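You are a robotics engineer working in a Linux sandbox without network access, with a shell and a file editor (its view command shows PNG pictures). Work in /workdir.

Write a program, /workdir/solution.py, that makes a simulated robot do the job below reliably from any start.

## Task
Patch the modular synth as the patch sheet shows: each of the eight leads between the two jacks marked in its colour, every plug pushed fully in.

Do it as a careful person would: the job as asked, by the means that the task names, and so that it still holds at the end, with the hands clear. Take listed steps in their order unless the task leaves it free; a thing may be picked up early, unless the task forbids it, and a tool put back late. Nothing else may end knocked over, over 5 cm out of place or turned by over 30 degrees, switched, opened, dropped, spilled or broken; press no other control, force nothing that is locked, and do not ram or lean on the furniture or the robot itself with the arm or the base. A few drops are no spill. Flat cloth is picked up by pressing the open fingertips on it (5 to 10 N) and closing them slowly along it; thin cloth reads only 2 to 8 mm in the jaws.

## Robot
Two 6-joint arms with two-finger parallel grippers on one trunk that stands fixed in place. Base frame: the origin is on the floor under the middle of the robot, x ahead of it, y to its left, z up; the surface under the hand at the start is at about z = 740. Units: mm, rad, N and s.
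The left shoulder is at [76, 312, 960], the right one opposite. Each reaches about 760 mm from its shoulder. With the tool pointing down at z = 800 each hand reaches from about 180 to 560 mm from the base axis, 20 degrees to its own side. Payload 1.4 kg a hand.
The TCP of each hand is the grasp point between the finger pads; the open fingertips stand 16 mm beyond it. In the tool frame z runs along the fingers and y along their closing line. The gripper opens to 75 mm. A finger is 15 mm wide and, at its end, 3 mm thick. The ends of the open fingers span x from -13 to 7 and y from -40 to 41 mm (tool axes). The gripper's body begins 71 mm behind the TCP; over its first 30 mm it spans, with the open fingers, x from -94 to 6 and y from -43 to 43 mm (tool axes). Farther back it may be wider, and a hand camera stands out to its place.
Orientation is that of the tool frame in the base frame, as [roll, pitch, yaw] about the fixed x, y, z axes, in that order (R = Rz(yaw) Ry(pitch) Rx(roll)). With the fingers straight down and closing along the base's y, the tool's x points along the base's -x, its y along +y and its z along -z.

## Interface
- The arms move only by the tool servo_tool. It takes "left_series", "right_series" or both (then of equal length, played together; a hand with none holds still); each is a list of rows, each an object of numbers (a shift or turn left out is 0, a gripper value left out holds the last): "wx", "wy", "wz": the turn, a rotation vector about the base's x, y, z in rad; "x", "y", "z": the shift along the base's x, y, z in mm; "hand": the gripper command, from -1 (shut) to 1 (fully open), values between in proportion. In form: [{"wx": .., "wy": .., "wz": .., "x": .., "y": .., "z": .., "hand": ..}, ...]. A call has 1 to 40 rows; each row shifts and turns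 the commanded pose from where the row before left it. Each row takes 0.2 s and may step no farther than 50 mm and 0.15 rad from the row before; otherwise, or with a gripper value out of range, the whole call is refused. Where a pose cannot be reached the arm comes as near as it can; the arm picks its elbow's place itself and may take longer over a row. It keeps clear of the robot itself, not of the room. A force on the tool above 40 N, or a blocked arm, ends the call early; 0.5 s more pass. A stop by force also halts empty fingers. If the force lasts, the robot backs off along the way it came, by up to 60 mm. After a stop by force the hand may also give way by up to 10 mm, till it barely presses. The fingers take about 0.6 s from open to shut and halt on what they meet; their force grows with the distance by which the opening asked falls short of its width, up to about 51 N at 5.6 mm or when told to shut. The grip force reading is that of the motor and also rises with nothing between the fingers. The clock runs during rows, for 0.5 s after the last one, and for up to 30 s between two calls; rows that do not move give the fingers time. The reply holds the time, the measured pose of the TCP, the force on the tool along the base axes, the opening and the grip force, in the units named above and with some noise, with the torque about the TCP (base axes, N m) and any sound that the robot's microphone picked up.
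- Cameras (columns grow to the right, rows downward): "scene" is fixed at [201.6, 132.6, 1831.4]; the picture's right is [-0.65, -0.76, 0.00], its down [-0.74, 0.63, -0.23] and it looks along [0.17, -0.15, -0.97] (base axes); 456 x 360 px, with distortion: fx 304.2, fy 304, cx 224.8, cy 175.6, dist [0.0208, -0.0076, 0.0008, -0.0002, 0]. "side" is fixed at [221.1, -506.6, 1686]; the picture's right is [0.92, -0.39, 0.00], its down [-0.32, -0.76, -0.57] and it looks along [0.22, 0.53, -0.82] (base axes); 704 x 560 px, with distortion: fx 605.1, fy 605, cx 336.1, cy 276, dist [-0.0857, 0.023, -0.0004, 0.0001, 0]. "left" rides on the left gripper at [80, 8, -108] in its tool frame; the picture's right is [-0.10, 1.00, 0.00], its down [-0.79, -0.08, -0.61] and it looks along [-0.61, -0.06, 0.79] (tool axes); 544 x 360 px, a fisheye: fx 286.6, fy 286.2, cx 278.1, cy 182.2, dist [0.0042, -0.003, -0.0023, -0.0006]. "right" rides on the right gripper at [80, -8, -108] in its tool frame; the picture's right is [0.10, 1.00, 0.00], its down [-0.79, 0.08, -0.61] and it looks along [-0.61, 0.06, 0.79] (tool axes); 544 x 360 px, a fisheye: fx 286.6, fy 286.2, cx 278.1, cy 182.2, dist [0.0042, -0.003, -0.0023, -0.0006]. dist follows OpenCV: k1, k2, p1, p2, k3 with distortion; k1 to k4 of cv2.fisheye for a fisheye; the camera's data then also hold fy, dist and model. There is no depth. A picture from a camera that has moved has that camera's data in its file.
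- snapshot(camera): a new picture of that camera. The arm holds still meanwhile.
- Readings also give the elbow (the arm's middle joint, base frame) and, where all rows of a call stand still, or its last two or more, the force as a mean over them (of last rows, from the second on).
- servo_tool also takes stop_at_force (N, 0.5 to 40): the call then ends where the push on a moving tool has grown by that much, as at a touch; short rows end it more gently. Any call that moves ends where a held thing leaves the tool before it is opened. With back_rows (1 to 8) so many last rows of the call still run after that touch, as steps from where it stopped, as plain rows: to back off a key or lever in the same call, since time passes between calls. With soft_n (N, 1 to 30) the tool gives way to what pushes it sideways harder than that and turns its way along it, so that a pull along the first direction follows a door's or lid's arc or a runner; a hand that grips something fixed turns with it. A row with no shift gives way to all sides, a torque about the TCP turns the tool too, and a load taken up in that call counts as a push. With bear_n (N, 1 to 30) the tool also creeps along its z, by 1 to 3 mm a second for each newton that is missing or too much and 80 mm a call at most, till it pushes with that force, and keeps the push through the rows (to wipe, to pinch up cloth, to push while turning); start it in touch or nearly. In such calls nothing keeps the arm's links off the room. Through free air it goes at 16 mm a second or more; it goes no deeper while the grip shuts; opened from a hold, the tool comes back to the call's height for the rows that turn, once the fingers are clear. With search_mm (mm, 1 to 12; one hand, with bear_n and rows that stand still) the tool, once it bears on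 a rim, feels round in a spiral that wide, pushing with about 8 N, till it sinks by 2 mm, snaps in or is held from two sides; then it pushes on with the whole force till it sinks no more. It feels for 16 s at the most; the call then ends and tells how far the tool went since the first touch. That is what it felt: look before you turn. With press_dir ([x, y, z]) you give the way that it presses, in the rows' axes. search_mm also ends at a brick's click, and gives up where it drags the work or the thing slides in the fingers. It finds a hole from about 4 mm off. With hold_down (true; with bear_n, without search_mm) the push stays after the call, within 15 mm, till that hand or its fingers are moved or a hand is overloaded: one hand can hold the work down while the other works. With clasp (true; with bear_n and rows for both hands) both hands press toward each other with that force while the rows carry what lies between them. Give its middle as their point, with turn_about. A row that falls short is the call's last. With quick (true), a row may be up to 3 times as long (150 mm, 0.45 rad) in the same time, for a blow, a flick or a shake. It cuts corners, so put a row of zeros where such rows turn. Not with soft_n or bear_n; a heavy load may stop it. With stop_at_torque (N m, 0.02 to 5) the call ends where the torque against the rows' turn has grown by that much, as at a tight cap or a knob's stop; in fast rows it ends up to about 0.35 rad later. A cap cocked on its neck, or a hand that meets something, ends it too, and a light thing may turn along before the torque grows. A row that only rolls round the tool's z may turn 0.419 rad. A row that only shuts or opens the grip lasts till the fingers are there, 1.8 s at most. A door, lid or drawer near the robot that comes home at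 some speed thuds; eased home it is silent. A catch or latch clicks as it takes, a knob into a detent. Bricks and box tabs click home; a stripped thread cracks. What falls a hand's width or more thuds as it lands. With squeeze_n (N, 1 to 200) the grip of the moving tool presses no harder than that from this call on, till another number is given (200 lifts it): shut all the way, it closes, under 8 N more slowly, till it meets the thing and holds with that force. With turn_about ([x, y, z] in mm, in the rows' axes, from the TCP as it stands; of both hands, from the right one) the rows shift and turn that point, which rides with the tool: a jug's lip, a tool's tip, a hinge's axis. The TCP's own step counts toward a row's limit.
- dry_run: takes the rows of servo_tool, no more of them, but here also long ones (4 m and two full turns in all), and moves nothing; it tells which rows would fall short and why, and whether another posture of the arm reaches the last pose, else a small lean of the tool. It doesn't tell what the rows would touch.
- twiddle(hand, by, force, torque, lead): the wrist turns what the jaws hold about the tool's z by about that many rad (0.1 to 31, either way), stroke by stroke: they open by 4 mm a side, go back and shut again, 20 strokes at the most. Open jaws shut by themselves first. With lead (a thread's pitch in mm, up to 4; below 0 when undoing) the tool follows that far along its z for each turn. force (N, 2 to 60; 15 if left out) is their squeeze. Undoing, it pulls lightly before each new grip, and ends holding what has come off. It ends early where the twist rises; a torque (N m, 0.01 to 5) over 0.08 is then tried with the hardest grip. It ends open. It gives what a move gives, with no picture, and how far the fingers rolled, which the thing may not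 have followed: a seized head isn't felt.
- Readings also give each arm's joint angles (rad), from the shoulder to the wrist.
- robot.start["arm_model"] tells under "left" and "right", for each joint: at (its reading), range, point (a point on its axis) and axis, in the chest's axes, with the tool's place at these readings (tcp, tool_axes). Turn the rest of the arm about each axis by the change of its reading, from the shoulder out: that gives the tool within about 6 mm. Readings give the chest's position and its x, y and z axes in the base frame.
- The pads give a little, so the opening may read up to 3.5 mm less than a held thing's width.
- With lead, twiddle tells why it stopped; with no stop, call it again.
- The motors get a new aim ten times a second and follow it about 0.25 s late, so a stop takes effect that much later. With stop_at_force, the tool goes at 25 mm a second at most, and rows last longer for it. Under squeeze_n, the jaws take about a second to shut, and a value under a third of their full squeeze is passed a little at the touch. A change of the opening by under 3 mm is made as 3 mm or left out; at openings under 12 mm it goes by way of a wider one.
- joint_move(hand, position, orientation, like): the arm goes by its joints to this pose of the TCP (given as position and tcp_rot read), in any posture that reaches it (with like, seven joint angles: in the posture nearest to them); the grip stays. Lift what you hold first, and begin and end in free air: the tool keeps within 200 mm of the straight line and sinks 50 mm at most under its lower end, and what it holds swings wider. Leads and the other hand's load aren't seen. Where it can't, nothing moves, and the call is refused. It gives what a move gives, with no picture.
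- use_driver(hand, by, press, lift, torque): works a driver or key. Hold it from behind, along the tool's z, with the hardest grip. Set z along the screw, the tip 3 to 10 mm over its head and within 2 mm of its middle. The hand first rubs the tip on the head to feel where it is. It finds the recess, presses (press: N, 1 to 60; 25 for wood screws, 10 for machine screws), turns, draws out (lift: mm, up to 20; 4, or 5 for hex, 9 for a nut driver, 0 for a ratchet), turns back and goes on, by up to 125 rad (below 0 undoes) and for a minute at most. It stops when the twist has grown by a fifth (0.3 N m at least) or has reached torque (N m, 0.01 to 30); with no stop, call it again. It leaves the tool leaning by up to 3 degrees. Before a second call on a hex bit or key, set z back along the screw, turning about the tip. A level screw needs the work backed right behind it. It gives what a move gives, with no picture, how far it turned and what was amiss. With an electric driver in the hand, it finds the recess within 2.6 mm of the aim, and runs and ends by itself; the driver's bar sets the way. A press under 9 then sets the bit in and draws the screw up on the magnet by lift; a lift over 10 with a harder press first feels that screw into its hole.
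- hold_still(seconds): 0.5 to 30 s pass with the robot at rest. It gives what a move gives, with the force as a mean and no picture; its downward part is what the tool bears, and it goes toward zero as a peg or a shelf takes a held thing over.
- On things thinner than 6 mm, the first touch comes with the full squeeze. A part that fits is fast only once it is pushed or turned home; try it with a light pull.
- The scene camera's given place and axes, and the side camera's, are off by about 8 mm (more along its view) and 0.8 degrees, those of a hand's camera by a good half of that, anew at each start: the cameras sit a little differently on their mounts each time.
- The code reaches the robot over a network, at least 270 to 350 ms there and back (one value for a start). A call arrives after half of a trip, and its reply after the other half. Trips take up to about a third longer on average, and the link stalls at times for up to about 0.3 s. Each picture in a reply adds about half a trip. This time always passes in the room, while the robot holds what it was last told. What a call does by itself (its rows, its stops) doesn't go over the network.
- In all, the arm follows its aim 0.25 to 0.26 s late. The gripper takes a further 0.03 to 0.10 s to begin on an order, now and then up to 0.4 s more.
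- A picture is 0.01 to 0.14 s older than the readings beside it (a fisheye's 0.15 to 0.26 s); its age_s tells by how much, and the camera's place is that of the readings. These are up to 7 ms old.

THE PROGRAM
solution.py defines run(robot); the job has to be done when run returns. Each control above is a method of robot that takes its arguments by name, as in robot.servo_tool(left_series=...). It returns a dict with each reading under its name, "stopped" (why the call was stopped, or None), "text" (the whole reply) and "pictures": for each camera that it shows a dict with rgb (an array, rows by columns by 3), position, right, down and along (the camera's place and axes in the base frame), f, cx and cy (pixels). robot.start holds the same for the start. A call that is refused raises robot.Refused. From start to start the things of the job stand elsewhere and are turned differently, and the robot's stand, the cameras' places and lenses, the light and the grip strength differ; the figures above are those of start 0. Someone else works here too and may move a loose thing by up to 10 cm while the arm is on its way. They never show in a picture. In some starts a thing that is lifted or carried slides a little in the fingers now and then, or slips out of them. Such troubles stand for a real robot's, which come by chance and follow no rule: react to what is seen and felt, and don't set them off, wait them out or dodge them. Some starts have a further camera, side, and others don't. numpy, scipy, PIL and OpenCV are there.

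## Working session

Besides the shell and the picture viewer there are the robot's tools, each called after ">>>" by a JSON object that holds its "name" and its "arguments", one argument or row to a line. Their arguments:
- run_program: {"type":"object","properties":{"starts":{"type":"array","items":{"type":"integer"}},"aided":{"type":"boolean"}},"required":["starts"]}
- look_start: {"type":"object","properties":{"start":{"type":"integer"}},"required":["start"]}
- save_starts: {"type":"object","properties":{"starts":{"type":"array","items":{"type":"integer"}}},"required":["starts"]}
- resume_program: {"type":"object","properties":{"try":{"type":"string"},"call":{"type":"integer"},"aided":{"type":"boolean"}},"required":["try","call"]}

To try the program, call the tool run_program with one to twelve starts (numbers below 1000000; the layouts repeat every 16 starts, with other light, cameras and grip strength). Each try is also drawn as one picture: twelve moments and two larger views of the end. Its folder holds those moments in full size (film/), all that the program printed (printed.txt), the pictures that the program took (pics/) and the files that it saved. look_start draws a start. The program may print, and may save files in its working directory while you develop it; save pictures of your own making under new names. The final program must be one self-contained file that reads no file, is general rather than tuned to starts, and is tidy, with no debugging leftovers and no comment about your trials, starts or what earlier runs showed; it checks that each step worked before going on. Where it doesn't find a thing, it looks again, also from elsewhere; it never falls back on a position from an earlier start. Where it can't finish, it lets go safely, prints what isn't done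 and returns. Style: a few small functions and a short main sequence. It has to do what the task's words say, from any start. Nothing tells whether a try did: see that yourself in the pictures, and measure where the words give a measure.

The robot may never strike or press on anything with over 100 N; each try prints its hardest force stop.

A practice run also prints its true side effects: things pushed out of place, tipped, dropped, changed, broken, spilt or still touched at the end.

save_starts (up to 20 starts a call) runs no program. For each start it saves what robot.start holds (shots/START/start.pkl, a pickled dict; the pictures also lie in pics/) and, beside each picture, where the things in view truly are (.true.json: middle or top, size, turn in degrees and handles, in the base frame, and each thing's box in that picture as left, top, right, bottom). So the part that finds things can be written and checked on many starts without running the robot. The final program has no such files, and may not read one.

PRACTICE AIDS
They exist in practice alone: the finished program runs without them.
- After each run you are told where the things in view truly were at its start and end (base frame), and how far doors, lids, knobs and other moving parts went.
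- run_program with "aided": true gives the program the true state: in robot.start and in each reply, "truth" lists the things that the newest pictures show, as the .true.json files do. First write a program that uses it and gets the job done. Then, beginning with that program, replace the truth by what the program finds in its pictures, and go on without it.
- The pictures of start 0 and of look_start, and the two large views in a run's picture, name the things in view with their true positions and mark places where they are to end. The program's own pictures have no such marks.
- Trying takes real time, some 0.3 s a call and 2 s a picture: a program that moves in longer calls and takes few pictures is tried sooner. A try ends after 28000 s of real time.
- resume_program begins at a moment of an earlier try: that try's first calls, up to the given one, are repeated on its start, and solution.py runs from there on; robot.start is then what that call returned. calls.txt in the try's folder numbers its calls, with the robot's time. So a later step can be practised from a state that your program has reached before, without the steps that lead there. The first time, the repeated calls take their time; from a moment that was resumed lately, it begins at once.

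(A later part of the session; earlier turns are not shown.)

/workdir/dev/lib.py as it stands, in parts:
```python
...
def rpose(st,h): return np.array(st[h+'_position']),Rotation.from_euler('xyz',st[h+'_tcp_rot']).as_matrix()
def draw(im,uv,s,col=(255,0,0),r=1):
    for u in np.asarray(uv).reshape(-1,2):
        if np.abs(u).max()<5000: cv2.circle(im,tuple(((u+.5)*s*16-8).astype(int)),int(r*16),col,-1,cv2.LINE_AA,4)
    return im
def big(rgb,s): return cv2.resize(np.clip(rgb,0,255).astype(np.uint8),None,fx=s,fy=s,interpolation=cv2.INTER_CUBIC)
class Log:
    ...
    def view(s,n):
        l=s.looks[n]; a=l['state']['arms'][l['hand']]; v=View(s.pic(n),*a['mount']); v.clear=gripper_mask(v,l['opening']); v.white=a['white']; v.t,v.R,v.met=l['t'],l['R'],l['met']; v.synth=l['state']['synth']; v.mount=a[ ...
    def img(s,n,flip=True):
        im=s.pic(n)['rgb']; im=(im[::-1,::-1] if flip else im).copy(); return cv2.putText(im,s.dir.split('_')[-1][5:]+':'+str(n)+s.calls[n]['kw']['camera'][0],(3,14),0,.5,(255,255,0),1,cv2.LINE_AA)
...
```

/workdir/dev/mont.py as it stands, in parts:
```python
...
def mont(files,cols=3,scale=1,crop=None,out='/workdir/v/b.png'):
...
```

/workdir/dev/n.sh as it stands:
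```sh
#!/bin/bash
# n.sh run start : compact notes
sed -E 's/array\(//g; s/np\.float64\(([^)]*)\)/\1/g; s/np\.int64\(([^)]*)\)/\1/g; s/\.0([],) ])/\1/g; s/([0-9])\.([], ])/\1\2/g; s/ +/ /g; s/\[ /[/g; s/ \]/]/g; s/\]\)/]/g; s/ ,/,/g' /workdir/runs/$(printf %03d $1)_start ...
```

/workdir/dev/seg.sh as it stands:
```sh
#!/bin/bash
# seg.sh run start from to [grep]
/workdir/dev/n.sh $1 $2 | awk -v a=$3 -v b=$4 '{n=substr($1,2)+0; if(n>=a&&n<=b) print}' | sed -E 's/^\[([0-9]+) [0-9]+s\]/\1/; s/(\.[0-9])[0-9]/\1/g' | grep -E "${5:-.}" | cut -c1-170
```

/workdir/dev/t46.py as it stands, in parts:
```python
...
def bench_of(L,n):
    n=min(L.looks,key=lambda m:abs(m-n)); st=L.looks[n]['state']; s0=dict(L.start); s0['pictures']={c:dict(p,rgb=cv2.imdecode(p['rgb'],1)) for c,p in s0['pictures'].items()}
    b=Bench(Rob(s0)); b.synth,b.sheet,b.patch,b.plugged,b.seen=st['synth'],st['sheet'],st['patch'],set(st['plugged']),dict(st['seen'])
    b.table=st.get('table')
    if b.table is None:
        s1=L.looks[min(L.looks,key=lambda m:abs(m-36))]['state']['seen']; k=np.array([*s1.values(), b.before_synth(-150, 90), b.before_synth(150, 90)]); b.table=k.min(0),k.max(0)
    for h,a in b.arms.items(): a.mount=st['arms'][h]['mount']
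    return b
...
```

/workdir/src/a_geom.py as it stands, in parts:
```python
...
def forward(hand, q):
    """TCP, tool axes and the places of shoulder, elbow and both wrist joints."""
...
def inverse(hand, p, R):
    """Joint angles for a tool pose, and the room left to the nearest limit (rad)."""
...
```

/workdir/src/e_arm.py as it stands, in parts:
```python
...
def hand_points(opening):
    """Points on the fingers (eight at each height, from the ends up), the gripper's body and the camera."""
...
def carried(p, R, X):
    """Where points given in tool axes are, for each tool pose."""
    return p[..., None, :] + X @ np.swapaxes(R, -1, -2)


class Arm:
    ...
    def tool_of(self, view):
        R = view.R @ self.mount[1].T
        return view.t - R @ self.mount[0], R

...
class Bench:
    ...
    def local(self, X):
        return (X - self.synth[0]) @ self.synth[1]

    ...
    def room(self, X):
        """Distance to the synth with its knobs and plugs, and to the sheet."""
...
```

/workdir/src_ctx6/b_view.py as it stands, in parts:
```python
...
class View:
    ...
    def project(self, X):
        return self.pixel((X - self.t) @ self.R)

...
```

>>> {"name": "run_program", "arguments": {
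  "starts": [4,5,6,7,8,10,12,14],
  "aided": true
}}

```text
start 4: the program ran to its end; ended at 616 s after 423 calls; force stops 0; side effects: none; picture: runs/023_start4/film.png
truly, at the start (base frame, mm): red synth lead middle [507.0, 469.0, 742.0]; red patch plug middle [508.0, 366.0, 745.0], turned -161.0 degrees; red patch plug middle [547.0, 375.0, 745.0], turned 3.0 degrees; orange synth lead middle [612.0, -246.0, 742.0]; orange patch plug middle [626.0, -144.0, 745.0], turned 170.0 degrees; orange patch plug middle [664.0, -157.0, 745.0], turned -154.0 degrees; yellow synth lead middle [317.0, -260.0, 742.0]; yellow patch plug middle [326.0, -158.0, 745.0], turned 173.0 degrees; yellow patch plug middle [364.0, -169.0, 745.0], turned -108.0 degrees; green synth lead middle [462.0, 310.0, 742.0]; green patch plug middle [391.0, 238.0, 745.0], turned -56.0 degrees; green patch plug middle [424.0, 215.0, 745.0], turned 155.0 degrees; blue synth lead middle [629.0, 480.0, 742.0]; blue patch plug middle [610.0, 379.0, 745.0], turned -11.0 degrees; blue patch plug middle [650.0, 380.0, 745.0], turned -18.0 degrees; purple synth lead middle [424.0, -117.0, 742.0]
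truly, at the end (base frame, mm): red synth lead middle [507.0, 469.0, 742.0]; red patch plug middle [508.0, 366.0, 745.0], turned -161.0 degrees; red patch plug middle [547.0, 375.0, 745.0], turned 3.0 degrees; orange synth lead middle [540.0, 159.0, 834.0]; orange patch plug middle [532.0, 260.0, 803.0], turned -20.0 degrees; orange patch plug middle [557.0, 121.0, 803.0], turned 13.0 degrees; yellow synth lead middle [316.0, -260.0, 742.0]; yellow patch plug middle [325.0, -158.0, 745.0], turned 162.0 degrees; yellow patch plug middle [364.0, -169.0, 745.0], turned 163.0 degrees; green synth lead middle [462.0, 310.0, 742.0]; green patch plug middle [391.0, 238.0, 745.0], turned -56.0 degrees; green patch plug middle [424.0, 215.0, 745.0], turned 155.0 degrees; blue synth lead middle [632.0, 480.0, 742.0]; blue patch plug middle [611.0, 376.0, 745.0], turned 0.0 degrees; blue patch plug middle [654.0, 382.0, 745.0], turned -2.0 degrees; purple synth lead middle [430.0, -118.0, 742.0]
Not patched: red, yellow, green, blue, purple, pink, black

start 5: the program ran to its end; ended at 675 s after 400 calls; force stops 0; side effects: none; picture: runs/023_start5/film.png
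truly, at the start (base frame, mm): red synth lead middle [441.0, 232.0, 742.0]; red patch plug middle [391.0, 143.0, 745.0], turned 169.0 degrees; red patch plug middle [429.0, 130.0, 745.0], turned -27.0 degrees; orange synth lead middle [687.0, -337.0, 742.0]; orange patch plug middle [686.0, -234.0, 745.0], turned 179.0 degrees; orange patch plug middle [725.0, -241.0, 745.0], turned -145.0 degrees; yellow synth lead middle [410.0, -382.0, 742.0]; yellow patch plug middle [350.0, -299.0, 745.0], turned -66.0 degrees; yellow patch plug middle [386.0, -282.0, 745.0], turned -135.0 degrees; green synth lead middle [518.0, 368.0, 745.0]; green patch plug middle [492.0, 271.0, 745.0], turned -96.0 degrees; green patch plug middle [505.0, 270.0, 745.0], turned -99.0 degrees; blue synth lead middle [541.0, 356.0, 742.0]; blue patch plug middle [589.0, 262.0, 745.0], turned 34.0 degrees; blue patch plug middle [603.0, 284.0, 745.0], turned -152.0 degrees; purple synth lead middle [352.0, -266.0, 742.0]
truly, at the end (base frame, mm): red synth lead middle [441.0, 232.0, 742.0]; red patch plug middle [391.0, 143.0, 745.0], turned 169.0 degrees; red patch plug middle [429.0, 130.0, 745.0], turned -27.0 degrees; orange synth lead middle [715.0, -337.0, 744.0]; orange patch plug middle [627.0, -274.0, 745.0], turned -145.0 degrees; orange patch plug middle [725.0, -222.0, 745.0], turned -175.0 degrees; yellow synth lead middle [410.0, -382.0, 742.0]; yellow patch plug middle [350.0, -299.0, 745.0], turned -66.0 degrees; yellow patch plug middle [386.0, -282.0, 745.0], turned -135.0 degrees; green synth lead middle [530.0, 364.0, 743.0]; green patch plug middle [493.0, 270.0, 745.0], turned 168.0 degrees; green patch plug middle [507.0, 267.0, 745.0], turned 156.0 degrees;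 blue synth lead middle [571.0, -4.0, 834.0]; blue patch plug middle [496.0, 28.0, 803.0], turned 165.0 degrees; blue patch plug middle [532.0, -54.0, 803.0], turned 152.0 degrees; purple synth lead middle [352.0, -266.0, 742.0]
Not patched: red, orange, yellow, green, purple, pink, black

start 6: the program ran to its end; ended at 275 s after 126 calls; force stops 0; side effects: patch blue is still touched; picture: runs/023_start6/film.png
truly, at the start (base frame, mm): red synth lead middle [586.0, 291.0, 742.0]; red patch plug middle [561.0, 192.0, 745.0], turned -176.0 degrees; red patch plug middle [601.0, 190.0, 745.0], turned -12.0 degrees; orange synth lead middle [595.0, -390.0, 742.0]; orange patch plug middle [640.0, -299.0, 745.0], turned -75.0 degrees; orange patch plug middle [671.0, -322.0, 745.0], turned 146.0 degrees; yellow synth lead middle [435.0, -263.0, 742.0]; yellow patch plug middle [398.0, -168.0, 745.0], turned -160.0 degrees; yellow patch plug middle [438.0, -161.0, 745.0], turned -131.0 degrees; green synth lead middle [523.0, 274.0, 742.0]; green patch plug middle [482.0, 181.0, 745.0], turned -35.0 degrees; green patch plug middle [521.0, 172.0, 745.0], turned -180.0 degrees; blue synth lead middle [664.0, 214.0, 742.0]; blue patch plug middle [646.0, 113.0, 745.0], turned -12.0 degrees; blue patch plug middle [686.0, 114.0, 745.0], turned -19.0 degrees; purple synth lead middle [452.0, -379.0, 743.0]
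truly, at the end (base frame, mm): red synth lead middle [586.0, 291.0, 742.0]; red patch plug middle [561.0, 192.0, 745.0], turned 177.0 degrees; red patch plug middle [601.0, 190.0, 745.0], turned -12.0 degrees; orange synth lead middle [595.0, -394.0, 743.0]; orange patch plug middle [639.0, -298.0, 745.0], turned -36.0 degrees; orange patch plug middle [669.0, -327.0, 745.0], turned -35.0 degrees; yellow synth lead middle [435.0, -263.0, 742.0]; yellow patch plug middle [398.0, -168.0, 745.0], turned -160.0 degrees; yellow patch plug middle [438.0, -161.0, 745.0], turned -131.0 degrees; green synth lead middle [526.0, 273.0, 742.0]; green patch plug middle [482.0, 181.0, 745.0], turned 168.0 degrees; green patch plug middle [525.0, 171.0, 745.0], turned -14.0 degrees; blue synth lead middle [234.0, 458.0, 891.0]; blue patch plug middle [206.0, 457.0, 802.0], turned -90.0 degrees; blue patch plug middle [242.0, 459.0, 781.0], turned -90.0 degrees; purple synth lead middle [452.0, -379.0, 743.0]
Not patched: red, orange, yellow, green, blue, purple, pink, black

start 7: the program ran to its end; ended at 416 s after 241 calls; force stops 0; side effects: none; picture: runs/023_start7/film.png
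truly, at the start (base frame, mm): red synth lead middle [547.0, 304.0, 743.0]; red patch plug middle [513.0, 209.0, 745.0], turned 174.0 degrees; red patch plug middle [552.0, 202.0, 745.0], turned -178.0 degrees; orange synth lead middle [584.0, -372.0, 742.0]; orange patch plug middle [583.0, -269.0, 745.0], turned 172.0 degrees; orange patch plug middle [622.0, -277.0, 745.0], turned -167.0 degrees; yellow synth lead middle [358.0, -386.0, 742.0]; yellow patch plug middle [332.0, -287.0, 745.0], turned -168.0 degrees; yellow patch plug middle [372.0, -285.0, 745.0], turned -132.0 degrees; green synth lead middle [492.0, 374.0, 742.0]; green patch plug middle [489.0, 271.0, 745.0], turned -9.0 degrees; green patch plug middle [528.0, 278.0, 745.0], turned -176.0 degrees; blue synth lead middle [722.0, 343.0, 742.0]; blue patch plug middle [675.0, 251.0, 745.0], turned -28.0 degrees; blue patch plug middle [714.0, 240.0, 745.0], turned -35.0 degrees; purple synth lead middle [417.0, -381.0, 742.0]
truly, at the end (base frame, mm): red synth lead middle [547.0, 304.0, 743.0]; red patch plug middle [513.0, 209.0, 745.0], turned 174.0 degrees; red patch plug middle [552.0, 202.0, 745.0], turned -178.0 degrees; orange synth lead middle [544.0, 68.0, 838.0]; orange patch plug middle [508.0, -4.0, 803.0], turned 34.0 degrees; orange patch plug middle [475.0, 134.0, 803.0], turned -14.0 degrees; yellow synth lead middle [358.0, -386.0, 742.0]; yellow patch plug middle [332.0, -287.0, 745.0], turned -168.0 degrees; yellow patch plug middle [372.0, -285.0, 745.0], turned -132.0 degrees; green synth lead middle [492.0, 374.0, 742.0]; green patch plug middle [489.0, 271.0, 745.0], turned -9.0 degrees; green patch plug middle [528.0, 278.0, 745.0], turned -176.0 degrees; blue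 synth lead middle [713.0, 369.0, 742.0]; blue patch plug middle [671.0, 270.0, 745.0], turned -7.0 degrees; blue patch plug middle [724.0, 270.0, 745.0], turned -12.0 degrees; purple synth lead middle [417.0, -381.0, 742.0]
Not patched: red, yellow, green, blue, purple, pink, black

start 8: the program ran to its end; ended at 678 s after 445 calls; force stops 0; side effects: none; picture: runs/023_start8/film.png
truly, at the start (base frame, mm): red synth lead middle [593.0, 281.0, 743.0]; red patch plug middle [551.0, 188.0, 745.0], turned -13.0 degrees; red patch plug middle [588.0, 179.0, 745.0], turned -13.0 degrees; orange synth lead middle [692.0, -367.0, 742.0]; orange patch plug middle [636.0, -282.0, 745.0], turned -149.0 degrees; orange patch plug middle [673.0, -267.0, 745.0], turned -113.0 degrees; yellow synth lead middle [354.0, -263.0, 742.0]; yellow patch plug middle [381.0, -164.0, 745.0], turned -28.0 degrees; yellow patch plug middle [417.0, -183.0, 745.0], turned -27.0 degrees; green synth lead middle [393.0, 219.0, 743.0]; green patch plug middle [368.0, 121.0, 745.0], turned -11.0 degrees; green patch plug middle [408.0, 120.0, 745.0], turned -175.0 degrees; blue synth lead middle [622.0, 305.0, 743.0]; blue patch plug middle [654.0, 207.0, 745.0], turned -77.0 degrees; blue patch plug middle [672.0, 220.0, 745.0], turned 19.0 degrees; purple synth lead middle [516.0, -386.0, 742.0]
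truly, at the end (base frame, mm): red synth lead middle [648.0, 250.0, 742.0]; red patch plug middle [568.0, 188.0, 745.0], turned -42.0 degrees; red patch plug middle [587.0, 170.0, 745.0], turned -46.0 degrees; orange synth lead middle [658.0, -387.0, 742.0]; orange patch plug middle [601.0, -297.0, 745.0], turned 12.0 degrees; orange patch plug middle [680.0, -280.0, 745.0], turned -176.0 degrees; yellow synth lead middle [354.0, -263.0, 742.0]; yellow patch plug middle [381.0, -164.0, 745.0], turned -27.0 degrees; yellow patch plug middle [417.0, -183.0, 745.0], turned -27.0 degrees; green synth lead middle [393.0, 219.0, 743.0]; green patch plug middle [368.0, 121.0, 745.0], turned -11.0 degrees; green patch plug middle [408.0, 120.0, 745.0], turned -175.0 degrees; blue synth lead middle [408.0, -45.0, 744.0]; blue patch plug middle [349.0, -122.0, 745.0], turned 153.0 degrees; blue patch plug middle [365.0, -19.0, 745.0], turned 163.0 degrees; purple synth lead middle [516.0, -386.0, 742.0]
Not patched: red, orange, yellow, green, blue, purple, pink, black

start 10: the program ran to its end; ended at 359 s after 152 calls; force stops 0; side effects: none; picture: runs/023_start10/film.png
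truly, at the start (base frame, mm): red synth lead middle [592.0, 318.0, 742.0]; red patch plug middle [561.0, 221.0, 745.0], turned -179.0 degrees; red patch plug middle [601.0, 216.0, 745.0], turned -15.0 degrees; orange synth lead middle [724.0, -224.0, 742.0]; orange patch plug middle [687.0, -128.0, 745.0], turned -161.0 degrees; orange patch plug middle [727.0, -121.0, 745.0], turned -125.0 degrees; yellow synth lead middle [386.0, -216.0, 742.0]; yellow patch plug middle [385.0, -113.0, 745.0], turned 178.0 degrees; yellow patch plug middle [425.0, -121.0, 745.0], turned -146.0 degrees; green synth lead middle [511.0, 377.0, 742.0]; green patch plug middle [476.0, 281.0, 745.0], turned -31.0 degrees; green patch plug middle [516.0, 275.0, 745.0], turned -176.0 degrees; blue synth lead middle [745.0, 285.0, 742.0]; blue patch plug middle [674.0, 212.0, 745.0], turned -46.0 degrees; blue patch plug middle [707.0, 190.0, 745.0], turned -53.0 degrees; purple synth lead middle [486.0, -343.0, 742.0]
truly, at the end (base frame, mm): red synth lead middle [592.0, 318.0, 742.0]; red patch plug middle [561.0, 221.0, 745.0], turned -179.0 degrees; red patch plug middle [601.0, 216.0, 745.0], turned -15.0 degrees; orange synth lead middle [721.0, -230.0, 742.0]; orange patch plug middle [685.0, -130.0, 745.0], turned -177.0 degrees; orange patch plug middle [730.0, -131.0, 745.0], turned -168.0 degrees; yellow synth lead middle [386.0, -216.0, 742.0]; yellow patch plug middle [385.0, -113.0, 745.0], turned 178.0 degrees; yellow patch plug middle [425.0, -121.0, 745.0], turned -146.0 degrees; green synth lead middle [511.0, 377.0, 742.0]; green patch plug middle [476.0, 281.0, 745.0], turned -31.0 degrees; green patch plug middle [516.0, 275.0, 745.0], turned -176.0 degrees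; blue synth lead middle [745.0, 285.0, 742.0]; blue patch plug middle [674.0, 212.0, 745.0], turned -46.0 degrees; blue patch plug middle [707.0, 190.0, 745.0], turned -53.0 degrees; purple synth lead middle [486.0, -343.0, 742.0]
Not patched: red, orange, yellow, green, blue, purple, pink, black

start 12: the program ran to its end; ended at 620 s after 384 calls; force stops 1, the hardest at 43 N; side effects: none; picture: runs/023_start12/film.png
truly, at the start (base frame, mm): red synth lead middle [510.0, 140.0, 742.0]; red patch plug middle [510.0, 38.0, 745.0], turned -162.0 degrees; red patch plug middle [549.0, 46.0, 745.0], turned 2.0 degrees; orange synth lead middle [599.0, -542.0, 742.0]; orange patch plug middle [597.0, -440.0, 745.0], turned 179.0 degrees; orange patch plug middle [636.0, -447.0, 745.0], turned -145.0 degrees; yellow synth lead middle [346.0, -553.0, 742.0]; yellow patch plug middle [351.0, -451.0, 745.0], turned 150.0 degrees; yellow patch plug middle [390.0, -460.0, 745.0], turned -164.0 degrees; green synth lead middle [390.0, 120.0, 743.0]; green patch plug middle [427.0, 23.0, 745.0], turned -149.0 degrees; green patch plug middle [459.0, 48.0, 745.0], turned -150.0 degrees; blue synth lead middle [633.0, 128.0, 742.0]; blue patch plug middle [659.0, 29.0, 745.0], turned 13.0 degrees; blue patch plug middle [695.0, 46.0, 745.0], turned 6.0 degrees; purple synth lead middle [335.0, -444.0, 743.0]
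truly, at the end (base frame, mm): red synth lead middle [510.0, 140.0, 742.0]; red patch plug middle [510.0, 38.0, 745.0], turned -162.0 degrees; red patch plug middle [549.0, 46.0, 745.0], turned 2.0 degrees; orange synth lead middle [539.0, -107.0, 862.0]; orange patch plug middle [506.0, -192.0, 803.0], turned -143.0 degrees; orange patch plug middle [479.0, -53.0, 803.0], turned 28.0 degrees; yellow synth lead middle [346.0, -553.0, 742.0]; yellow patch plug middle [351.0, -451.0, 745.0], turned 150.0 degrees; yellow patch plug middle [390.0, -460.0, 745.0], turned -164.0 degrees; green synth lead middle [390.0, 120.0, 743.0]; green patch plug middle [427.0, 23.0, 745.0], turned -149.0 degrees; green patch plug middle [459.0, 48.0, 745.0], turned -150.0 degrees; blue synth lead middle [484.0, -216.0, 813.0]; blue patch plug middle [502.0, -275.0, 803.0], turned -165.0 degrees; blue patch plug middle [392.0, -269.0, 754.0], turned -41.0 degrees; purple synth lead middle [335.0, -444.0, 743.0]
Not patched: red, yellow, green, blue, purple, pink, black

start 14: the program ran to its end; ended at 452 s after 256 calls; force stops 1, the hardest at 40 N; side effects: none; picture: runs/023_start14/film.png
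truly, at the start (base frame, mm): red synth lead middle [556.0, 306.0, 742.0]; red patch plug middle [553.0, 207.0, 745.0], turned -167.0 degrees; red patch plug middle [592.0, 207.0, 745.0], turned 5.0 degrees; orange synth lead middle [701.0, -427.0, 742.0]; orange patch plug middle [662.0, -339.0, 745.0], turned -168.0 degrees; orange patch plug middle [685.0, -323.0, 745.0], turned -163.0 degrees; yellow synth lead middle [370.0, -312.0, 742.0]; yellow patch plug middle [368.0, -210.0, 745.0], turned 179.0 degrees; yellow patch plug middle [408.0, -217.0, 745.0], turned -145.0 degrees; green synth lead middle [484.0, 309.0, 742.0]; green patch plug middle [482.0, 204.0, 745.0], turned -174.0 degrees; green patch plug middle [516.0, 217.0, 745.0], turned -174.0 degrees; blue synth lead middle [646.0, 310.0, 742.0]; blue patch plug middle [649.0, 207.0, 745.0], turned 0.0 degrees; blue patch plug middle [688.0, 216.0, 745.0], turned -6.0 degrees; purple synth lead middle [510.0, -418.0, 742.0]
truly, at the end (base frame, mm): red synth lead middle [556.0, 306.0, 742.0]; red patch plug middle [553.0, 207.0, 745.0], turned -167.0 degrees; red patch plug middle [592.0, 207.0, 745.0], turned 5.0 degrees; orange synth lead middle [704.0, -460.0, 742.0]; orange patch plug middle [629.0, -399.0, 745.0], turned -150.0 degrees; orange patch plug middle [673.0, -353.0, 745.0], turned -154.0 degrees; yellow synth lead middle [370.0, -312.0, 742.0]; yellow patch plug middle [368.0, -210.0, 745.0], turned 179.0 degrees; yellow patch plug middle [408.0, -217.0, 745.0], turned -145.0 degrees; green synth lead middle [484.0, 309.0, 742.0]; green patch plug middle [482.0, 204.0, 745.0], turned -174.0 degrees; green patch plug middle [516.0, 217.0, 745.0], turned -174.0 degrees;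 blue synth lead middle [514.0, -134.0, 799.0]; blue patch plug middle [545.0, -122.0, 803.0], turned 154.0 degrees; blue patch plug middle [402.0, -170.0, 746.0], turned 84.0 degrees; purple synth lead middle [510.0, -418.0, 742.0]
Not patched: red, orange, yellow, green, blue, purple, pink, black
```

```bash
cd /workdir/dev && for s in 4 5 6 7 8 10 12 14; do echo "== $s"; ./n.sh 23 $s | grep -E "take |DONE|SETBACK|STOP|cord|lay |end real|Error|File|heard [^s]" | sed -E 's/^\[([0-9]+) [0-9]+s\]/\1/; s/SETBACK next_step \[.*\]/!!/; s/(\.[0-9])[0-9]/\1/g; s/ +/ /g' | cut -c1-100 | tr '\n' ';'; echo; done
```

```text
== 4
36 take orange right (1, 5);175 !! the hole was not found;176 lay [381.6 -111.0 744.5] 119.2 -0 0.4;191 take orange right (1, 5);331 DONE orange (1, 5) True;337 take orange left (0, 0);406 DONE orange (0, 0) True;410 cord 103 0.9 [651.4 526.6 756.3] [0.6 0.0 -0.7] [-0.0 1 -0];418 cord opening 0.0;419 !! the lead did not stay in the fingers;423 end real 1113.2;
== 5
37 cord 6 6.4 [668.2 -300.6 756.3] [0.4 -0.4 -0.7] [0.7 0.6 0.0];45 cord opening 0.0;46 !! the lead did not stay in the fingers;55 cord 35 3.4 [694.2 -361.0 756.3] [0.5 -0.3 -0.7] [0.5 0.8 -0];63 cord opening 0.0;64 !! the lead did not stay in the fingers;103 cord 26 3.1 [701.9 -364.0 756.3] [0.5 -0.4 -0.7] [0.6 0.7 0.0];112 cord opening 0.0;113 !! the lead did not stay in the fingers;122 cord 23 3.1 [697.8 -358.2 756.3] [0.5 -0.4 -0.7] [0.7 0.7 0.0];131 cord opening 0.0;132 !! the lead did not stay in the fingers;140 take blue left (1, 8);265 DONE blue (1, 8) True;273 take blue right (0, 5);300 !! the plug cannot be brought to the jack as it is held;301 lay [424.6 -57.1 757.4] -177.4 42.9 1.0;316 take blue left (0, 5);399 DONE blue (0, 5) True;400 end real 816.7;
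== 6
37 !! no part of the lead can be reached;43 !! no part of the lead can be reached;49 cord 97 1.2 [593.6 -430.6 756.3] [0.3 0.5 -0.7] [-0.8 0.5 -0];57 cord opening 0.0;58 !! the lead did not stay in the fingers;67 !! no part of the lead can be reached;74 cord 77 0.9 [659.9 283.8 756.3] [0.6 0.0 -0.7] [-0.0 1 -0];82 cord opening 0.0;83 !! the lead did not stay in the fingers;94 cord 106 0.9 [652.8 283.0 756.8] [0.5 0.0 -0.8] [-0.0 1 -0];102 cord opening 0.9;103 lay [391.0 93.3 744.5] -120.7 3.2;104 !! the lead did not stay in the fingers;112 !! no part of the lead can be reached;122 !! no part of the lead can be reached;126 end real 248.3;
== 7
36 take orange right (1, 5);98 DONE orange (1, 5) True;104 take orange left (0, 0);166 DONE orange (0, 0) True;170 cord 79 3.2 [711.7 414.5 756.3] [0.6 0.2 -0.7] [-0.4 0.9 -0.0];178 cord opening 0.2;179 !! the lead did not stay in the fingers;188 cord 73 3.1 [709 419.0 756.3] [0.6 0.2 -0.7] [-0.4 0.9 -0.0];195 cord opening 0.0;196 !! the lead did not stay in the fingers;207 cord 68 3.1 [708.3 425.0 756.3] [0.6 0.2 -0.7] [-0.3 0.9 -0.0];215 cord opening 0.0;216 !! the lead did not stay in the fingers;225 cord 42 3.0 [703.5 432.0 756.3] [0.6 0.2 -0.7] [-0.4 0.9 -0.0];233 cord opening 0.0;234 !! the lead did not stay in the fingers;241 end real 396.4;
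== 8
37 cord 41 5.0 [719.8 -398.6 756.1] [0.6 -0.2 -0.7] [0.4 0.8 0.1];45 cord opening 0.0;46 !! the lead did not stay in the fingers;55 cord 38 5.0 [717.1 -395.0 756.1] [0.6 -0.3 -0.7] [0.5 0.8 0.1];67 cord opening 0.0;68 !! the lead did not stay in the fingers;77 cord 41 1.7 [713.4 -390.3 756.3] [0.6 -0.0 -0.7] [0.1 1 -0];85 cord opening 0.0;86 !! the lead did not stay in the fingers;95 cord 42 0.9 [688.6 -412.9 756.3] [0.6 -0.1 -0.7] [0.1 0.9 -0];103 cord opening 0.0;104 !! the lead did not stay in the fingers;112 take blue left (1, 8);178 !! the panel is not to be seen;179 lay [384.6 44.9 744.5] 50.6 -0 2.2;196 take blue left (1, 8);383 !! the hole was not found;384 lay [384.6 -0.0 744.5] 46.0 -0 2.3;400 take blue left (1, 8);431 !! the plug cannot be brought to the jack as it is held;432 lay [384.6 44.9 744.5] 50.6 -0 1.8;445 end real 908.0;
== 10
67 !! no part of the lead can be reached;73 cord 4 4.9 [724.5 -294.0 756.1] [0.6 -0.1 -0.7] [0.3 0.9 0.1];81 cord opening 0.0;82 !! the lead did not stay in the fingers;117 !! the lead was not found;121 !! a pose is out of reach;128 !! no part of the lead can be reached;134 !! no part of the lead can be reached;142 !! no part of the lead can be reached;148 !! no part of the lead can be reached;152 end real 233.4;
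== 12
42 cord 103 0.9 [580.4 -614.1 756.3] [0.6 0.0 -0.7] [-0.0 1 -0];51 cord opening 0.0;52 !! the lead did not stay in the fingers;61 cord 99 0.9 [580.5 -618.3 756.3] [0.6 0.0 -0.7] [-0.0 1 -0];68 cord opening 1.1;69 lay [353.1 -277.3 744.5] -84.3 0.8;85 take orange right (1, 5);146 DONE orange (1, 5) True;150 take orange right (0, 0);236 DONE orange (0, 0) True;241 cord 120 0.9 [616.1 193.3 756.8] [0.4 -0.3 -0.8] [0.5 0.8 -0];250 cord opening 0.8;251 lay [353.1 -277.3 744.5] -84.3 0.2;266 take blue right (1, 8);336 DONE blue (1, 8) True;340 take blue right (0, 5);353 STOP stopped in row 1 (right hand): the force on the tool passed its limit at 43 N (the readings;353 !! a move was stopped;373 lay [384.6 -270.5 757.4] 176.6 42.9 0.8;384 end real 778.3;
== 14
38 cord 39 5.1 [693.0 -471.1 756.3] [0.5 -0.3 -0.7] [0.6 0.7 0.0];46 cord opening 0.4;47 !! the lead did not stay in the fingers;56 cord 32 3.6 [687.6 -496.1 756.3] [0.6 -0.3 -0.7] [0.4 0.9 -0];64 cord opening 0.0;65 !! the lead did not stay in the fingers;74 cord 36 3.2 [688.6 -494.5 756.3] [0.5 -0.4 -0.7] [0.6 0.7 0.0];83 cord opening 0.0;84 !! the lead did not stay in the fingers;93 cord 33 3.6 [684.4 -491.9 756.3] [0.5 -0.3 -0.7] [0.5 0.8 -0];101 cord opening 0.6;102 !! the lead did not stay in the fingers;110 take blue left (1, 8);173 DONE blue (1, 8) True;178 take blue right (0, 5);193 STOP stopped in row 1 (right hand): the force on the tool passed its limit at 40 N (the readings;193 !! a move was stopped;200 take blue right (0, 5);215 !! the plug cannot be brought to the jack as it is held;216 lay [435.5 -112.0 757.4] 173.3 42.9 0.8;246 lay [442.1 -146.3 757.4] -168.9 42.9 0.9;256 end real 438.0;
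```

```bash
cd /workdir/dev && python - <<'E'
from lib import *
ims=[]
for r,ns in (('23:4',[410,417]),('23:5',[37,44,62]),('23:7',[177]),('23:8',[44,102]),('23:10',[73,80,128]),('23:6',[37])):
    L=Log(r)
    for n in ns: ims.append(L.img(min(L.snaps,key=lambda m:abs(m-n))))
mont(ims,4,0.8)
E
./seg.sh 23 4 410 419; ./seg.sh 23 8 95 104
```

```text
410 cord 103 0.9 [651.4 526.6 756.3] [0.6 0.0 -0.7] [-0.0 1 -0]
412 met 0
414 down 4.1 0.1 [-4.8 -1.9 0.5] 0.0
415 down 3.6 -0.7 [-6.4 -1.3 6] 0.0
416 down 2.3 -1.2 [-3.5 -0.4 10.2] 0.0
418 cord opening 0.0
419 SETBACK next_step ['blue'] the lead did not stay in the fingers
95 cord 42 0.9 [688.6 -412.9 756.3] [0.6 -0.1 -0.7] [0.1 0.9 -0]
97 met 0
99 down 8.0 -0.4 [0.4 0.6 1.5] 0.0
100 down 2.9 -0.1 [-4.5 0.8 0.9] -0.0
101 down 1.5 0.6 [-2 0.1 2.5] 0.0
103 cord opening 0.0
104 SETBACK next_step ['orange'] the lead did not stay in the fingers
```

View /workdir/v/b.png

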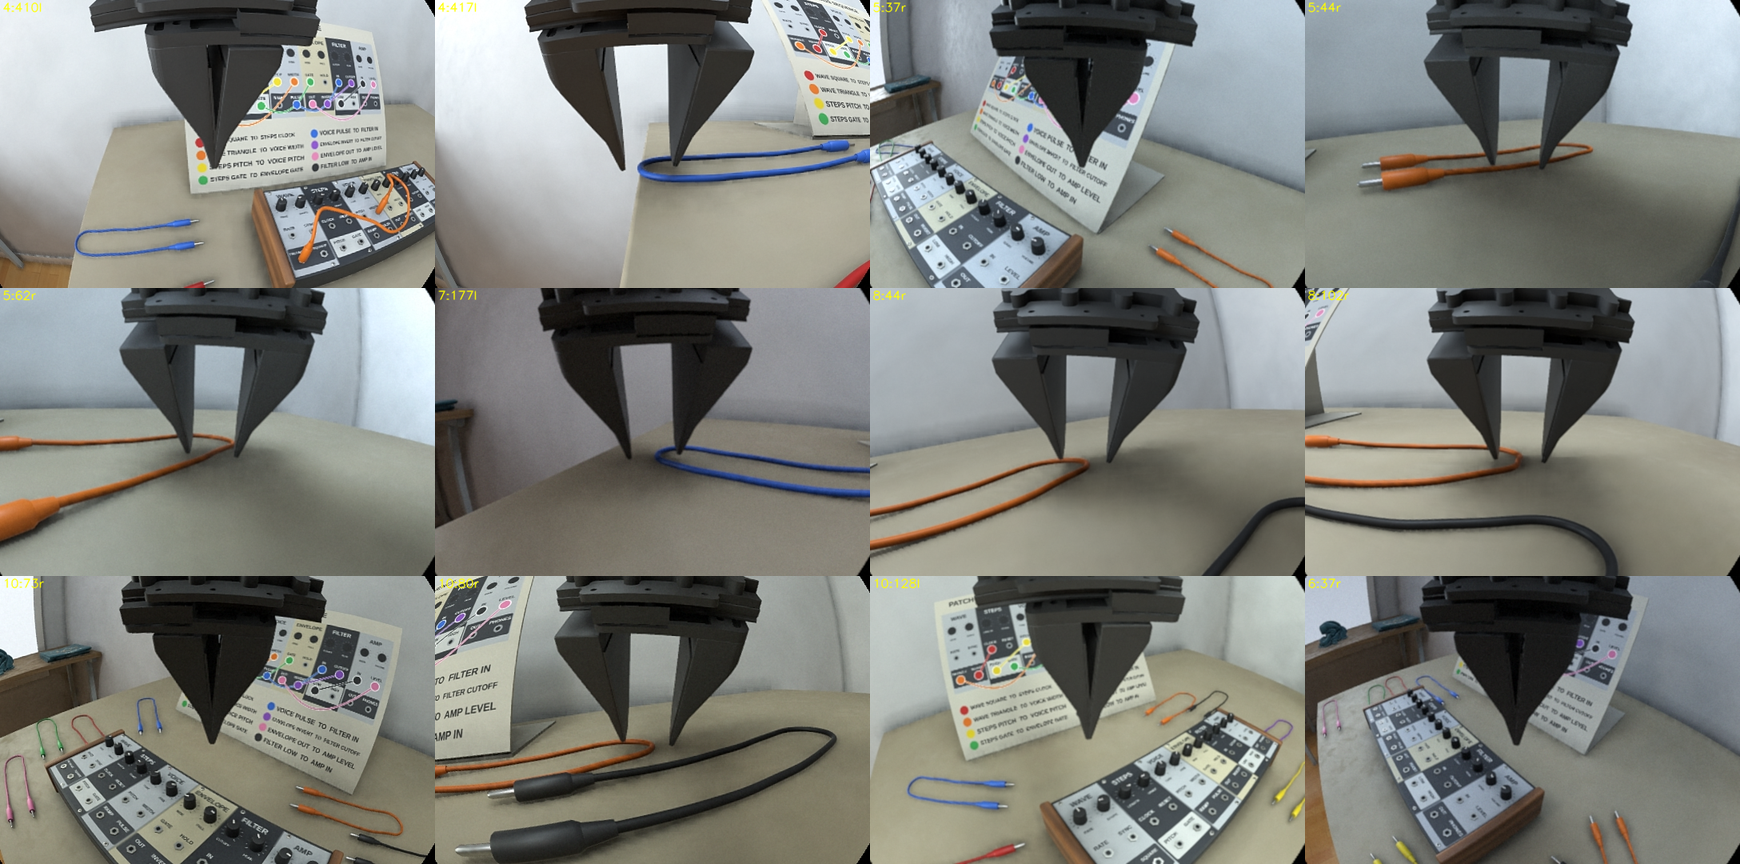

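```bash
cd /workdir/dev && ./seg.sh 23 12 336 356; ./seg.sh 23 14 173 216 | grep -v calib; python - <<'E'
from lib import *
ims=[]
for r,ns in (('23:12',[340,346,352]),('23:14',[178,184,192])):
    L=Log(r)
    for n in ns: ims.append(L.img(min(L.snaps,key=lambda m:abs(m-n))))
mont(ims,3,1)
E
```

```text
336 DONE blue (1, 8) True
336 calibrate [0.0 -0.6 0] -0.0 [0.2 0.3 -0.5 2.3 1.6 5.2 -0.2 -0.4 0.3 1.2 0.2 -2.4] [9, 25]
338 met 147 []
340 met 156 [0.8]
340 found blue [([426, -246, 749], -98, 11, 0.8)] [([499, -274, 803], 1), ([431, -245, 746], 78)]
340 take blue right (0, 5)
342 met 113
344 closer [-0.2 -2.7 -0.6] 0.8 0.9
346 closer [0.1 0.3 0.1] 0.0 0.9
348 down 10.7 -0.8 [-12.3 -0.5 12.2] -1.4
349 down 9.5 -0.1 [-12.9 0.8 13.9] -1.5
350 down 8.3 -0.4 [-15.6 2.1 16.9] -2.0
350 steeper
351 down 3.7 -0.4 [-12.7 8.1 16.7] -0.0
352 down 3.1 0.1 [-17.3 9 22.3] -0.1
353 STOP stopped in row 1 (right hand): the force on the tool passed its limit at 43 N (the readings are from after the stop); the commanded pose is now the me
353 SETBACK next_step ['blue'] a move was stopped
356 calibrate [-0.0 0.0 0] -0.0 [0.2 0.3 -0.5 2.3 1.6 5.2 -0.2 -0.4 0.3 1.2 0.1 -2.4] [9, 26]
173 DONE blue (1, 8) True
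176 met 166 []
178 met 165 [0.8]
178 found blue [([449, -246, 750], -124, 18, 0.8)] [([545, -122, 803], 1), ([443, -245, 748], 72)]
178 take blue right (0, 5)
180 met 0
182 closer [-2.1 -0.6 -0.5] 0.7 0.9
184 closer [0.3 0.2 0.1] 0.5 0.9
186 down 7.4 -0.5 [-4.7 -1.4 3.4] -0.1
187 down 6.8 -0.1 [-4.5 -1.2 6.4] -0.4
188 down 6.0 -1.1 [-0.6 1 9.9] -0.7
189 down 5.8 -1.0 [-3.8 -2 11.1] -0.7
189 steeper
190 down -2.1 -1.5 [1 1.2 10.5] -0.7
191 down -2.7 -1.4 [-4.4 0 15.6] -1.0
193 STOP stopped in row 1 (right hand): the force on the tool passed its limit at 40 N (the readings are from after the stop); the commanded pose is now the me
193 SETBACK next_step ['blue'] a move was stopped
198 met 173 []
200 met 147 [0.8]
200 found blue [([448, -247, 747], -117, 13, 0.8)] [([545, -122, 803], 0), ([443, -247, 746], 77)]
200 take blue right (0, 5)
202 met 0
204 closer [0.8 -1.8 0.1] 0.0 0.9
206 closer [-0.2 -0.1 -0.1] 0.2 0.9
208 down 8.0 -0.7 [-5.8 -1.1 7.9] -0.9
209 down 7.9 -0.5 [-7.3 -2.4 12.8] -1.4
209 steeper
210 down 0.9 -0.2 [0.5 3.9 6.5] -0.0
211 down 0.0 -0.1 [-4.1 2.4 9.2] -0.0
213 opening 8.4 tip [20.2 0 24.6] slant 65.7 cost 2.7 way [0.4 0.0 -0.9] short 0.4 16.0
215 SETBACK next_step ['blue'] the plug cannot be brought to the jack as it is held
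216 lay [435.5 -112.0 757.4] 173.3 42.9 0.8
```

View /workdir/v/b.png

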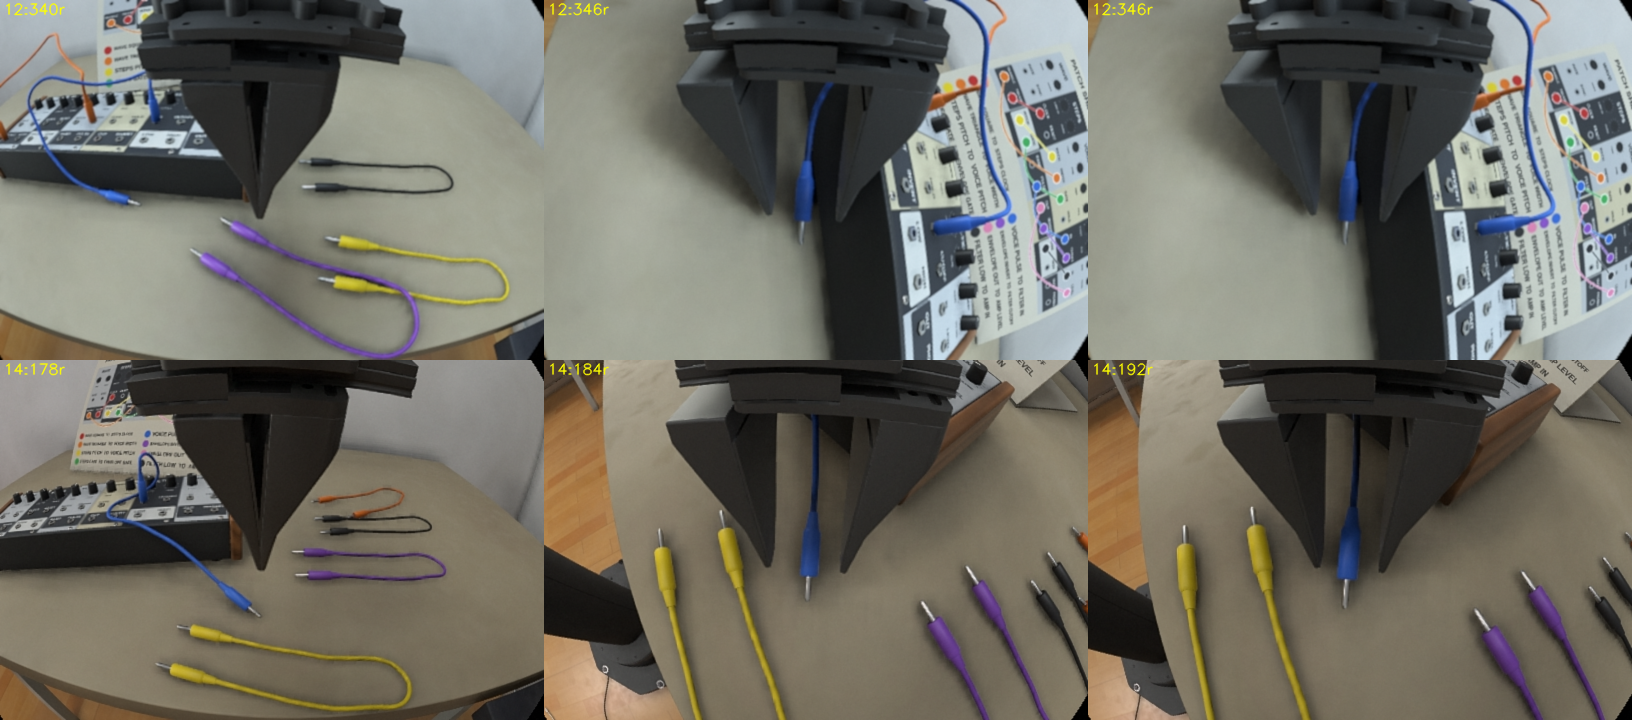

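```bash
cd /workdir/dev && cat > t58.py <<'E'
from t46 import *
def at(L,n,h):
    m=max(k for k in L.looks if k<=n and L.looks[k]['hand']==h); b=bench_of(L,m); b.synth=L.looks[m]['state']['synth']; off=L.looks[m]['state']['arms'][h]['offset']
    r=L.calls[n]['r']; q=inverse(h,*rpose(r,h))[0]+off; p,R,links=forward(h,q); op=r[h+'_opening']
    H=hand_points(op); X=carried(p,R,H); g=b.room(X); i=np.argsort(g)[:2]
    F,M=np.array(r[h+'_force'])@R,np.array(r[h+'_moment'])@R*1000
    print(n,'op',op,'tipz %.1f'%(X[:8,2].min()-740),'gap',[(round(g[k],1).item(),H[k].round().tolist(),b.local(X[k]).round().tolist()) for k in i],'F',F.round(),'M',M.round(),'r',(np.cross(F,M)/(F@F)).round(),'roll %.0f'%np.degrees(np.arcsin(R[2,1])),'links',(b.room(links[2:])).round())
    return b,p,R
if __name__=='__main__':
  for r,h,ns in (('23:12','right',(345,347,348,350,352,353)),('23:14','right',(185,187,189,191,193,208,209,211)),('22:5','left',(45,63)),('22:7','right',(116,118))):
    L=Log(r); print(r)
    for n in ns:
        if L.calls[n]['name']!='snapshot': at(L,n,h)
E
python t58.py
```

```text
23:12
345 op 32.2 tipz 6.9 gap [(11.1, [-4.0, -18.0, 16.0], [-77.0, -48.0, -20.0]), (11.6, [-10.0, -19.0, 10.0], [-78.0, -41.0, -16.0])] F [ 1. -0. -1.] M [-19.  39.  13.] r [10. -1. 19.] roll -44 links [202. 140.]
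347 op 16.2 tipz 7.2 gap [(11.3, [-4.0, -10.0, 16.0], [-77.0, -46.0, -31.0]), (11.7, [-10.0, -11.0, 10.0], [-78.0, -39.0, -27.0])] F [ 4.  1. -9.] M [ 225. -831.  115.] r [-78. -27. -39.] roll -44 links [195. 132.]
348 op 16.2 tipz 6.5 gap [(10.8, [-4.0, -10.0, 16.0], [-77.0, -46.0, -32.0]), (11.2, [-10.0, -11.0, 10.0], [-77.0, -39.0, -28.0])] F [  9.  -0. -15.] M [  288. -1430.   204.] r [-71. -20. -42.] roll -44 links [193. 131.]
350 op 16.2 tipz 4.4 gap [(9.3, [-4.0, -10.0, 16.0], [-75.0, -46.0, -34.0]), (9.8, [-10.0, -11.0, 10.0], [-76.0, -39.0, -30.0])] F [  9.  -1. -21.] M [  537. -2067.   261.] r [-83. -26. -34.] roll -44 links [192. 129.]
352 op 15.9 tipz 0.6 gap [(6.1, [-4.0, -10.0, 16.0], [-72.0, -45.0, -38.0]), (7.2, [-10.0, -11.0, 10.0], [-73.0, -38.0, -34.0])] F [  2.  -1. -30.] M [-353. -193.  -73.] r [-6. 12. -1.] roll -44 links [199. 135.]
353 op 16.2 tipz 3.2 gap [(7.3, [-4.0, -10.0, 16.0], [-73.0, -49.0, -35.0]), (8.3, [-10.0, -11.0, 10.0], [-74.0, -42.0, -31.0])] F [ 0.  0. -2.] M [ -0.  32. -32.] r [14.  2.  1.] roll -44 links [199. 136.]
23:14
185 op 27.6 tipz 12.9 gap [(13.1, [-45.0, -28.0, -40.0], [-77.0, -147.0, 7.0]), (15.7, [-54.0, -31.0, -52.0], [-67.0, -139.0, 17.0])] F [-0. -0. -1.] M [-19.  -1.  16.] r [-8. 23. -8.] roll -5 links [198. 126.]
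187 op 27.4 tipz 10.4 gap [(11.4, [-45.0, -28.0, -40.0], [-77.0, -146.0, 4.0]), (12.1, [-54.0, -31.0, -52.0], [-67.0, -139.0, 13.0])] F [ 5.  3. -5.] M [ 168. -410.   30.] r [-34. -17. -41.] roll -5 links [195. 123.]
189 op 27.4 tipz 8.9 gap [(11.3, [-54.0, -31.0, -52.0], [-67.0, -140.0, 12.0]), (11.3, [-45.0, -28.0, -40.0], [-77.0, -148.0, 3.0])] F [  7.   1. -10.] M [ 385. -790.  123.] r [-54. -32. -40.] roll -5 links [194. 122.]
191 op 27.4 tipz 1.3 gap [(10.5, [-54.0, -31.0, -52.0], [-68.0, -141.0, 11.0]), (11.2, [-45.0, -28.0, -40.0], [-77.0, -148.0, 1.0])] F [  5.   2. -15.] M [  598. -1071.    35.] r [-62. -35. -26.] roll -5 links [196. 124.]
193 op 16.3 tipz 2.7 gap [(12.0, [-54.0, -25.0, -52.0], [-72.0, -138.0, 11.0]), (15.6, [-45.0, -23.0, -40.0], [-82.0, -145.0, 1.0])] F [ 3.  2. -0.] M [ 44. -68.  34.] r [  6.  -9. -25.] roll -5 links [196. 124.]
208 op 15.4 tipz 7.5 gap [(13.6, [-97.0, -16.0, -69.0], [-60.0, -84.0, 15.0]), (16.5, [-97.0, 16.0, -69.0], [-82.0, -63.0, 4.0])] F [ 6.  2. -7.] M [  60. -921.   70.] r [-69.  -9. -61.] roll -19 links [190. 120.]
209 op 15.4 tipz 7.3 gap [(12.8, [-97.0, -16.0, -69.0], [-60.0, -84.0, 14.0]), (16.4, [-97.0, 16.0, -69.0], [-82.0, -63.0, 3.0])] F [ 10.   1. -11.] M [  134. -1471.    39.] r [-75.  -9. -64.] roll -19 links [189. 119.]
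211 op 15.6 tipz -0.0 gap [(17.4, [-97.0, -16.0, -69.0], [-64.0, -86.0, 18.0]), (21.3, [-97.0, 16.0, -69.0], [-86.0, -66.0, 8.0])] F [  2.   1. -10.] M [-59. -40.  25.] r [-3.  5.  0.] roll -19 links [196. 126.]
22:5
45 op 16.1 tipz 6.5 gap [(14.0, [-35.0, -47.0, -69.0], [-75.0, 187.0, 4.0]), (21.4, [-15.0, -47.0, -69.0], [-81.0, 171.0, 17.0])] F [ 4. -2. -8.] M [  -45. -1128.   -31.] r [-110.    6.  -57.] roll -0 links [173. 120.]
63 op 15.6 tipz 6.3 gap [(16.6, [-35.0, -47.0, -69.0], [-77.0, 188.0, 4.0]), (22.6, [-15.0, -47.0, -69.0], [-83.0, 172.0, 16.0])] F [ 6. -1. -9.] M [   72. -1271.   -91.] r [-100.   -1.  -64.] roll 0 links [174. 122.]
22:7
116 op 28.8 tipz 41.2 gap [(8.5, [-26.0, -21.0, -11.0], [-73.0, 92.0, 6.0]), (8.6, [-26.0, -14.0, -11.0], [-71.0, 98.0, 8.0])] F [  5.   1. -14.] M [  -99. -1245.  -221.] r [-80.  11. -29.] roll 22 links [213. 141.]
118 op 29.0 tipz 35.7 gap [(6.1, [-21.0, 14.0, -3.0], [-67.0, 125.0, 7.0]), (6.1, [-31.0, -23.0, -20.0], [-69.0, 82.0, 6.0])] F [  6.   7. -18.] M [  -65. -1639.  -519.] r [-83.  10. -22.] roll 21 links [209. 138.]
```

```bash
cd /workdir && ls runs/023_start12/ runs/023_start12/film; python - <<'E'
import cv2,glob,numpy as np
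a=cv2.imread('/workdir/start0/pics/000_side.png'); print(a.shape)
E
```

```text
runs/023_start12/:
calls.txt
film
film.png
log.pk
notes.txt
pics
printed.txt
solution.py

runs/023_start12/film:
00_0s.png
01_27s.png
02_53s.png
03_89s.png
04_114s.png
05_151s.png
06_192s.png
07_244s.png
08_307s.png
09_405s.png
10_504s.png
11_620s.png
(560, 704, 3)
```

```bash
cd /workdir/dev && cat > t59.py <<'E'
from t46 import *
ims=[]
for r in ('23:7','23:12','23:5'):
    L=Log(r); W=[n for n,l in sorted(L.looks.items()) if l['caller']=='watch_lowering' and l['met']]
    P=[(a,b) for a,b in zip(W,W[1:]) if b==a+1 and L.looks[a]['opening']>5 and L.looks[b]['opening']<5]
    for a,b in (P[2],P[-1]):
        be=bench_of(L,a); arm=be.arms[L.looks[a]['hand']]; p,R=arm.tool_of(L.view(a)); v=L.view(b)
        im=big(v.rgb*1.6,2.0); H=hand_points(8.5); draw(im,v.project(carried(p,R,H[:80])),2.0,(255,0,0),1.5); draw(im,v.project(carried(p,R,H[80:][H[80:,2]==-69])),2.0,(0,255,0),2)
        c=(v.project(p+R@[-40,0,-40])*2).astype(int); im=cv2.copyMakeBorder(im,300,300,300,300,0)[c[1]+60:c[1]+540,c[0]+20:c[0]+580]; ims.append(im[::-1,::-1].copy())
mont(ims,3,1)
E
python t59.py
```

```text
(no output)
```

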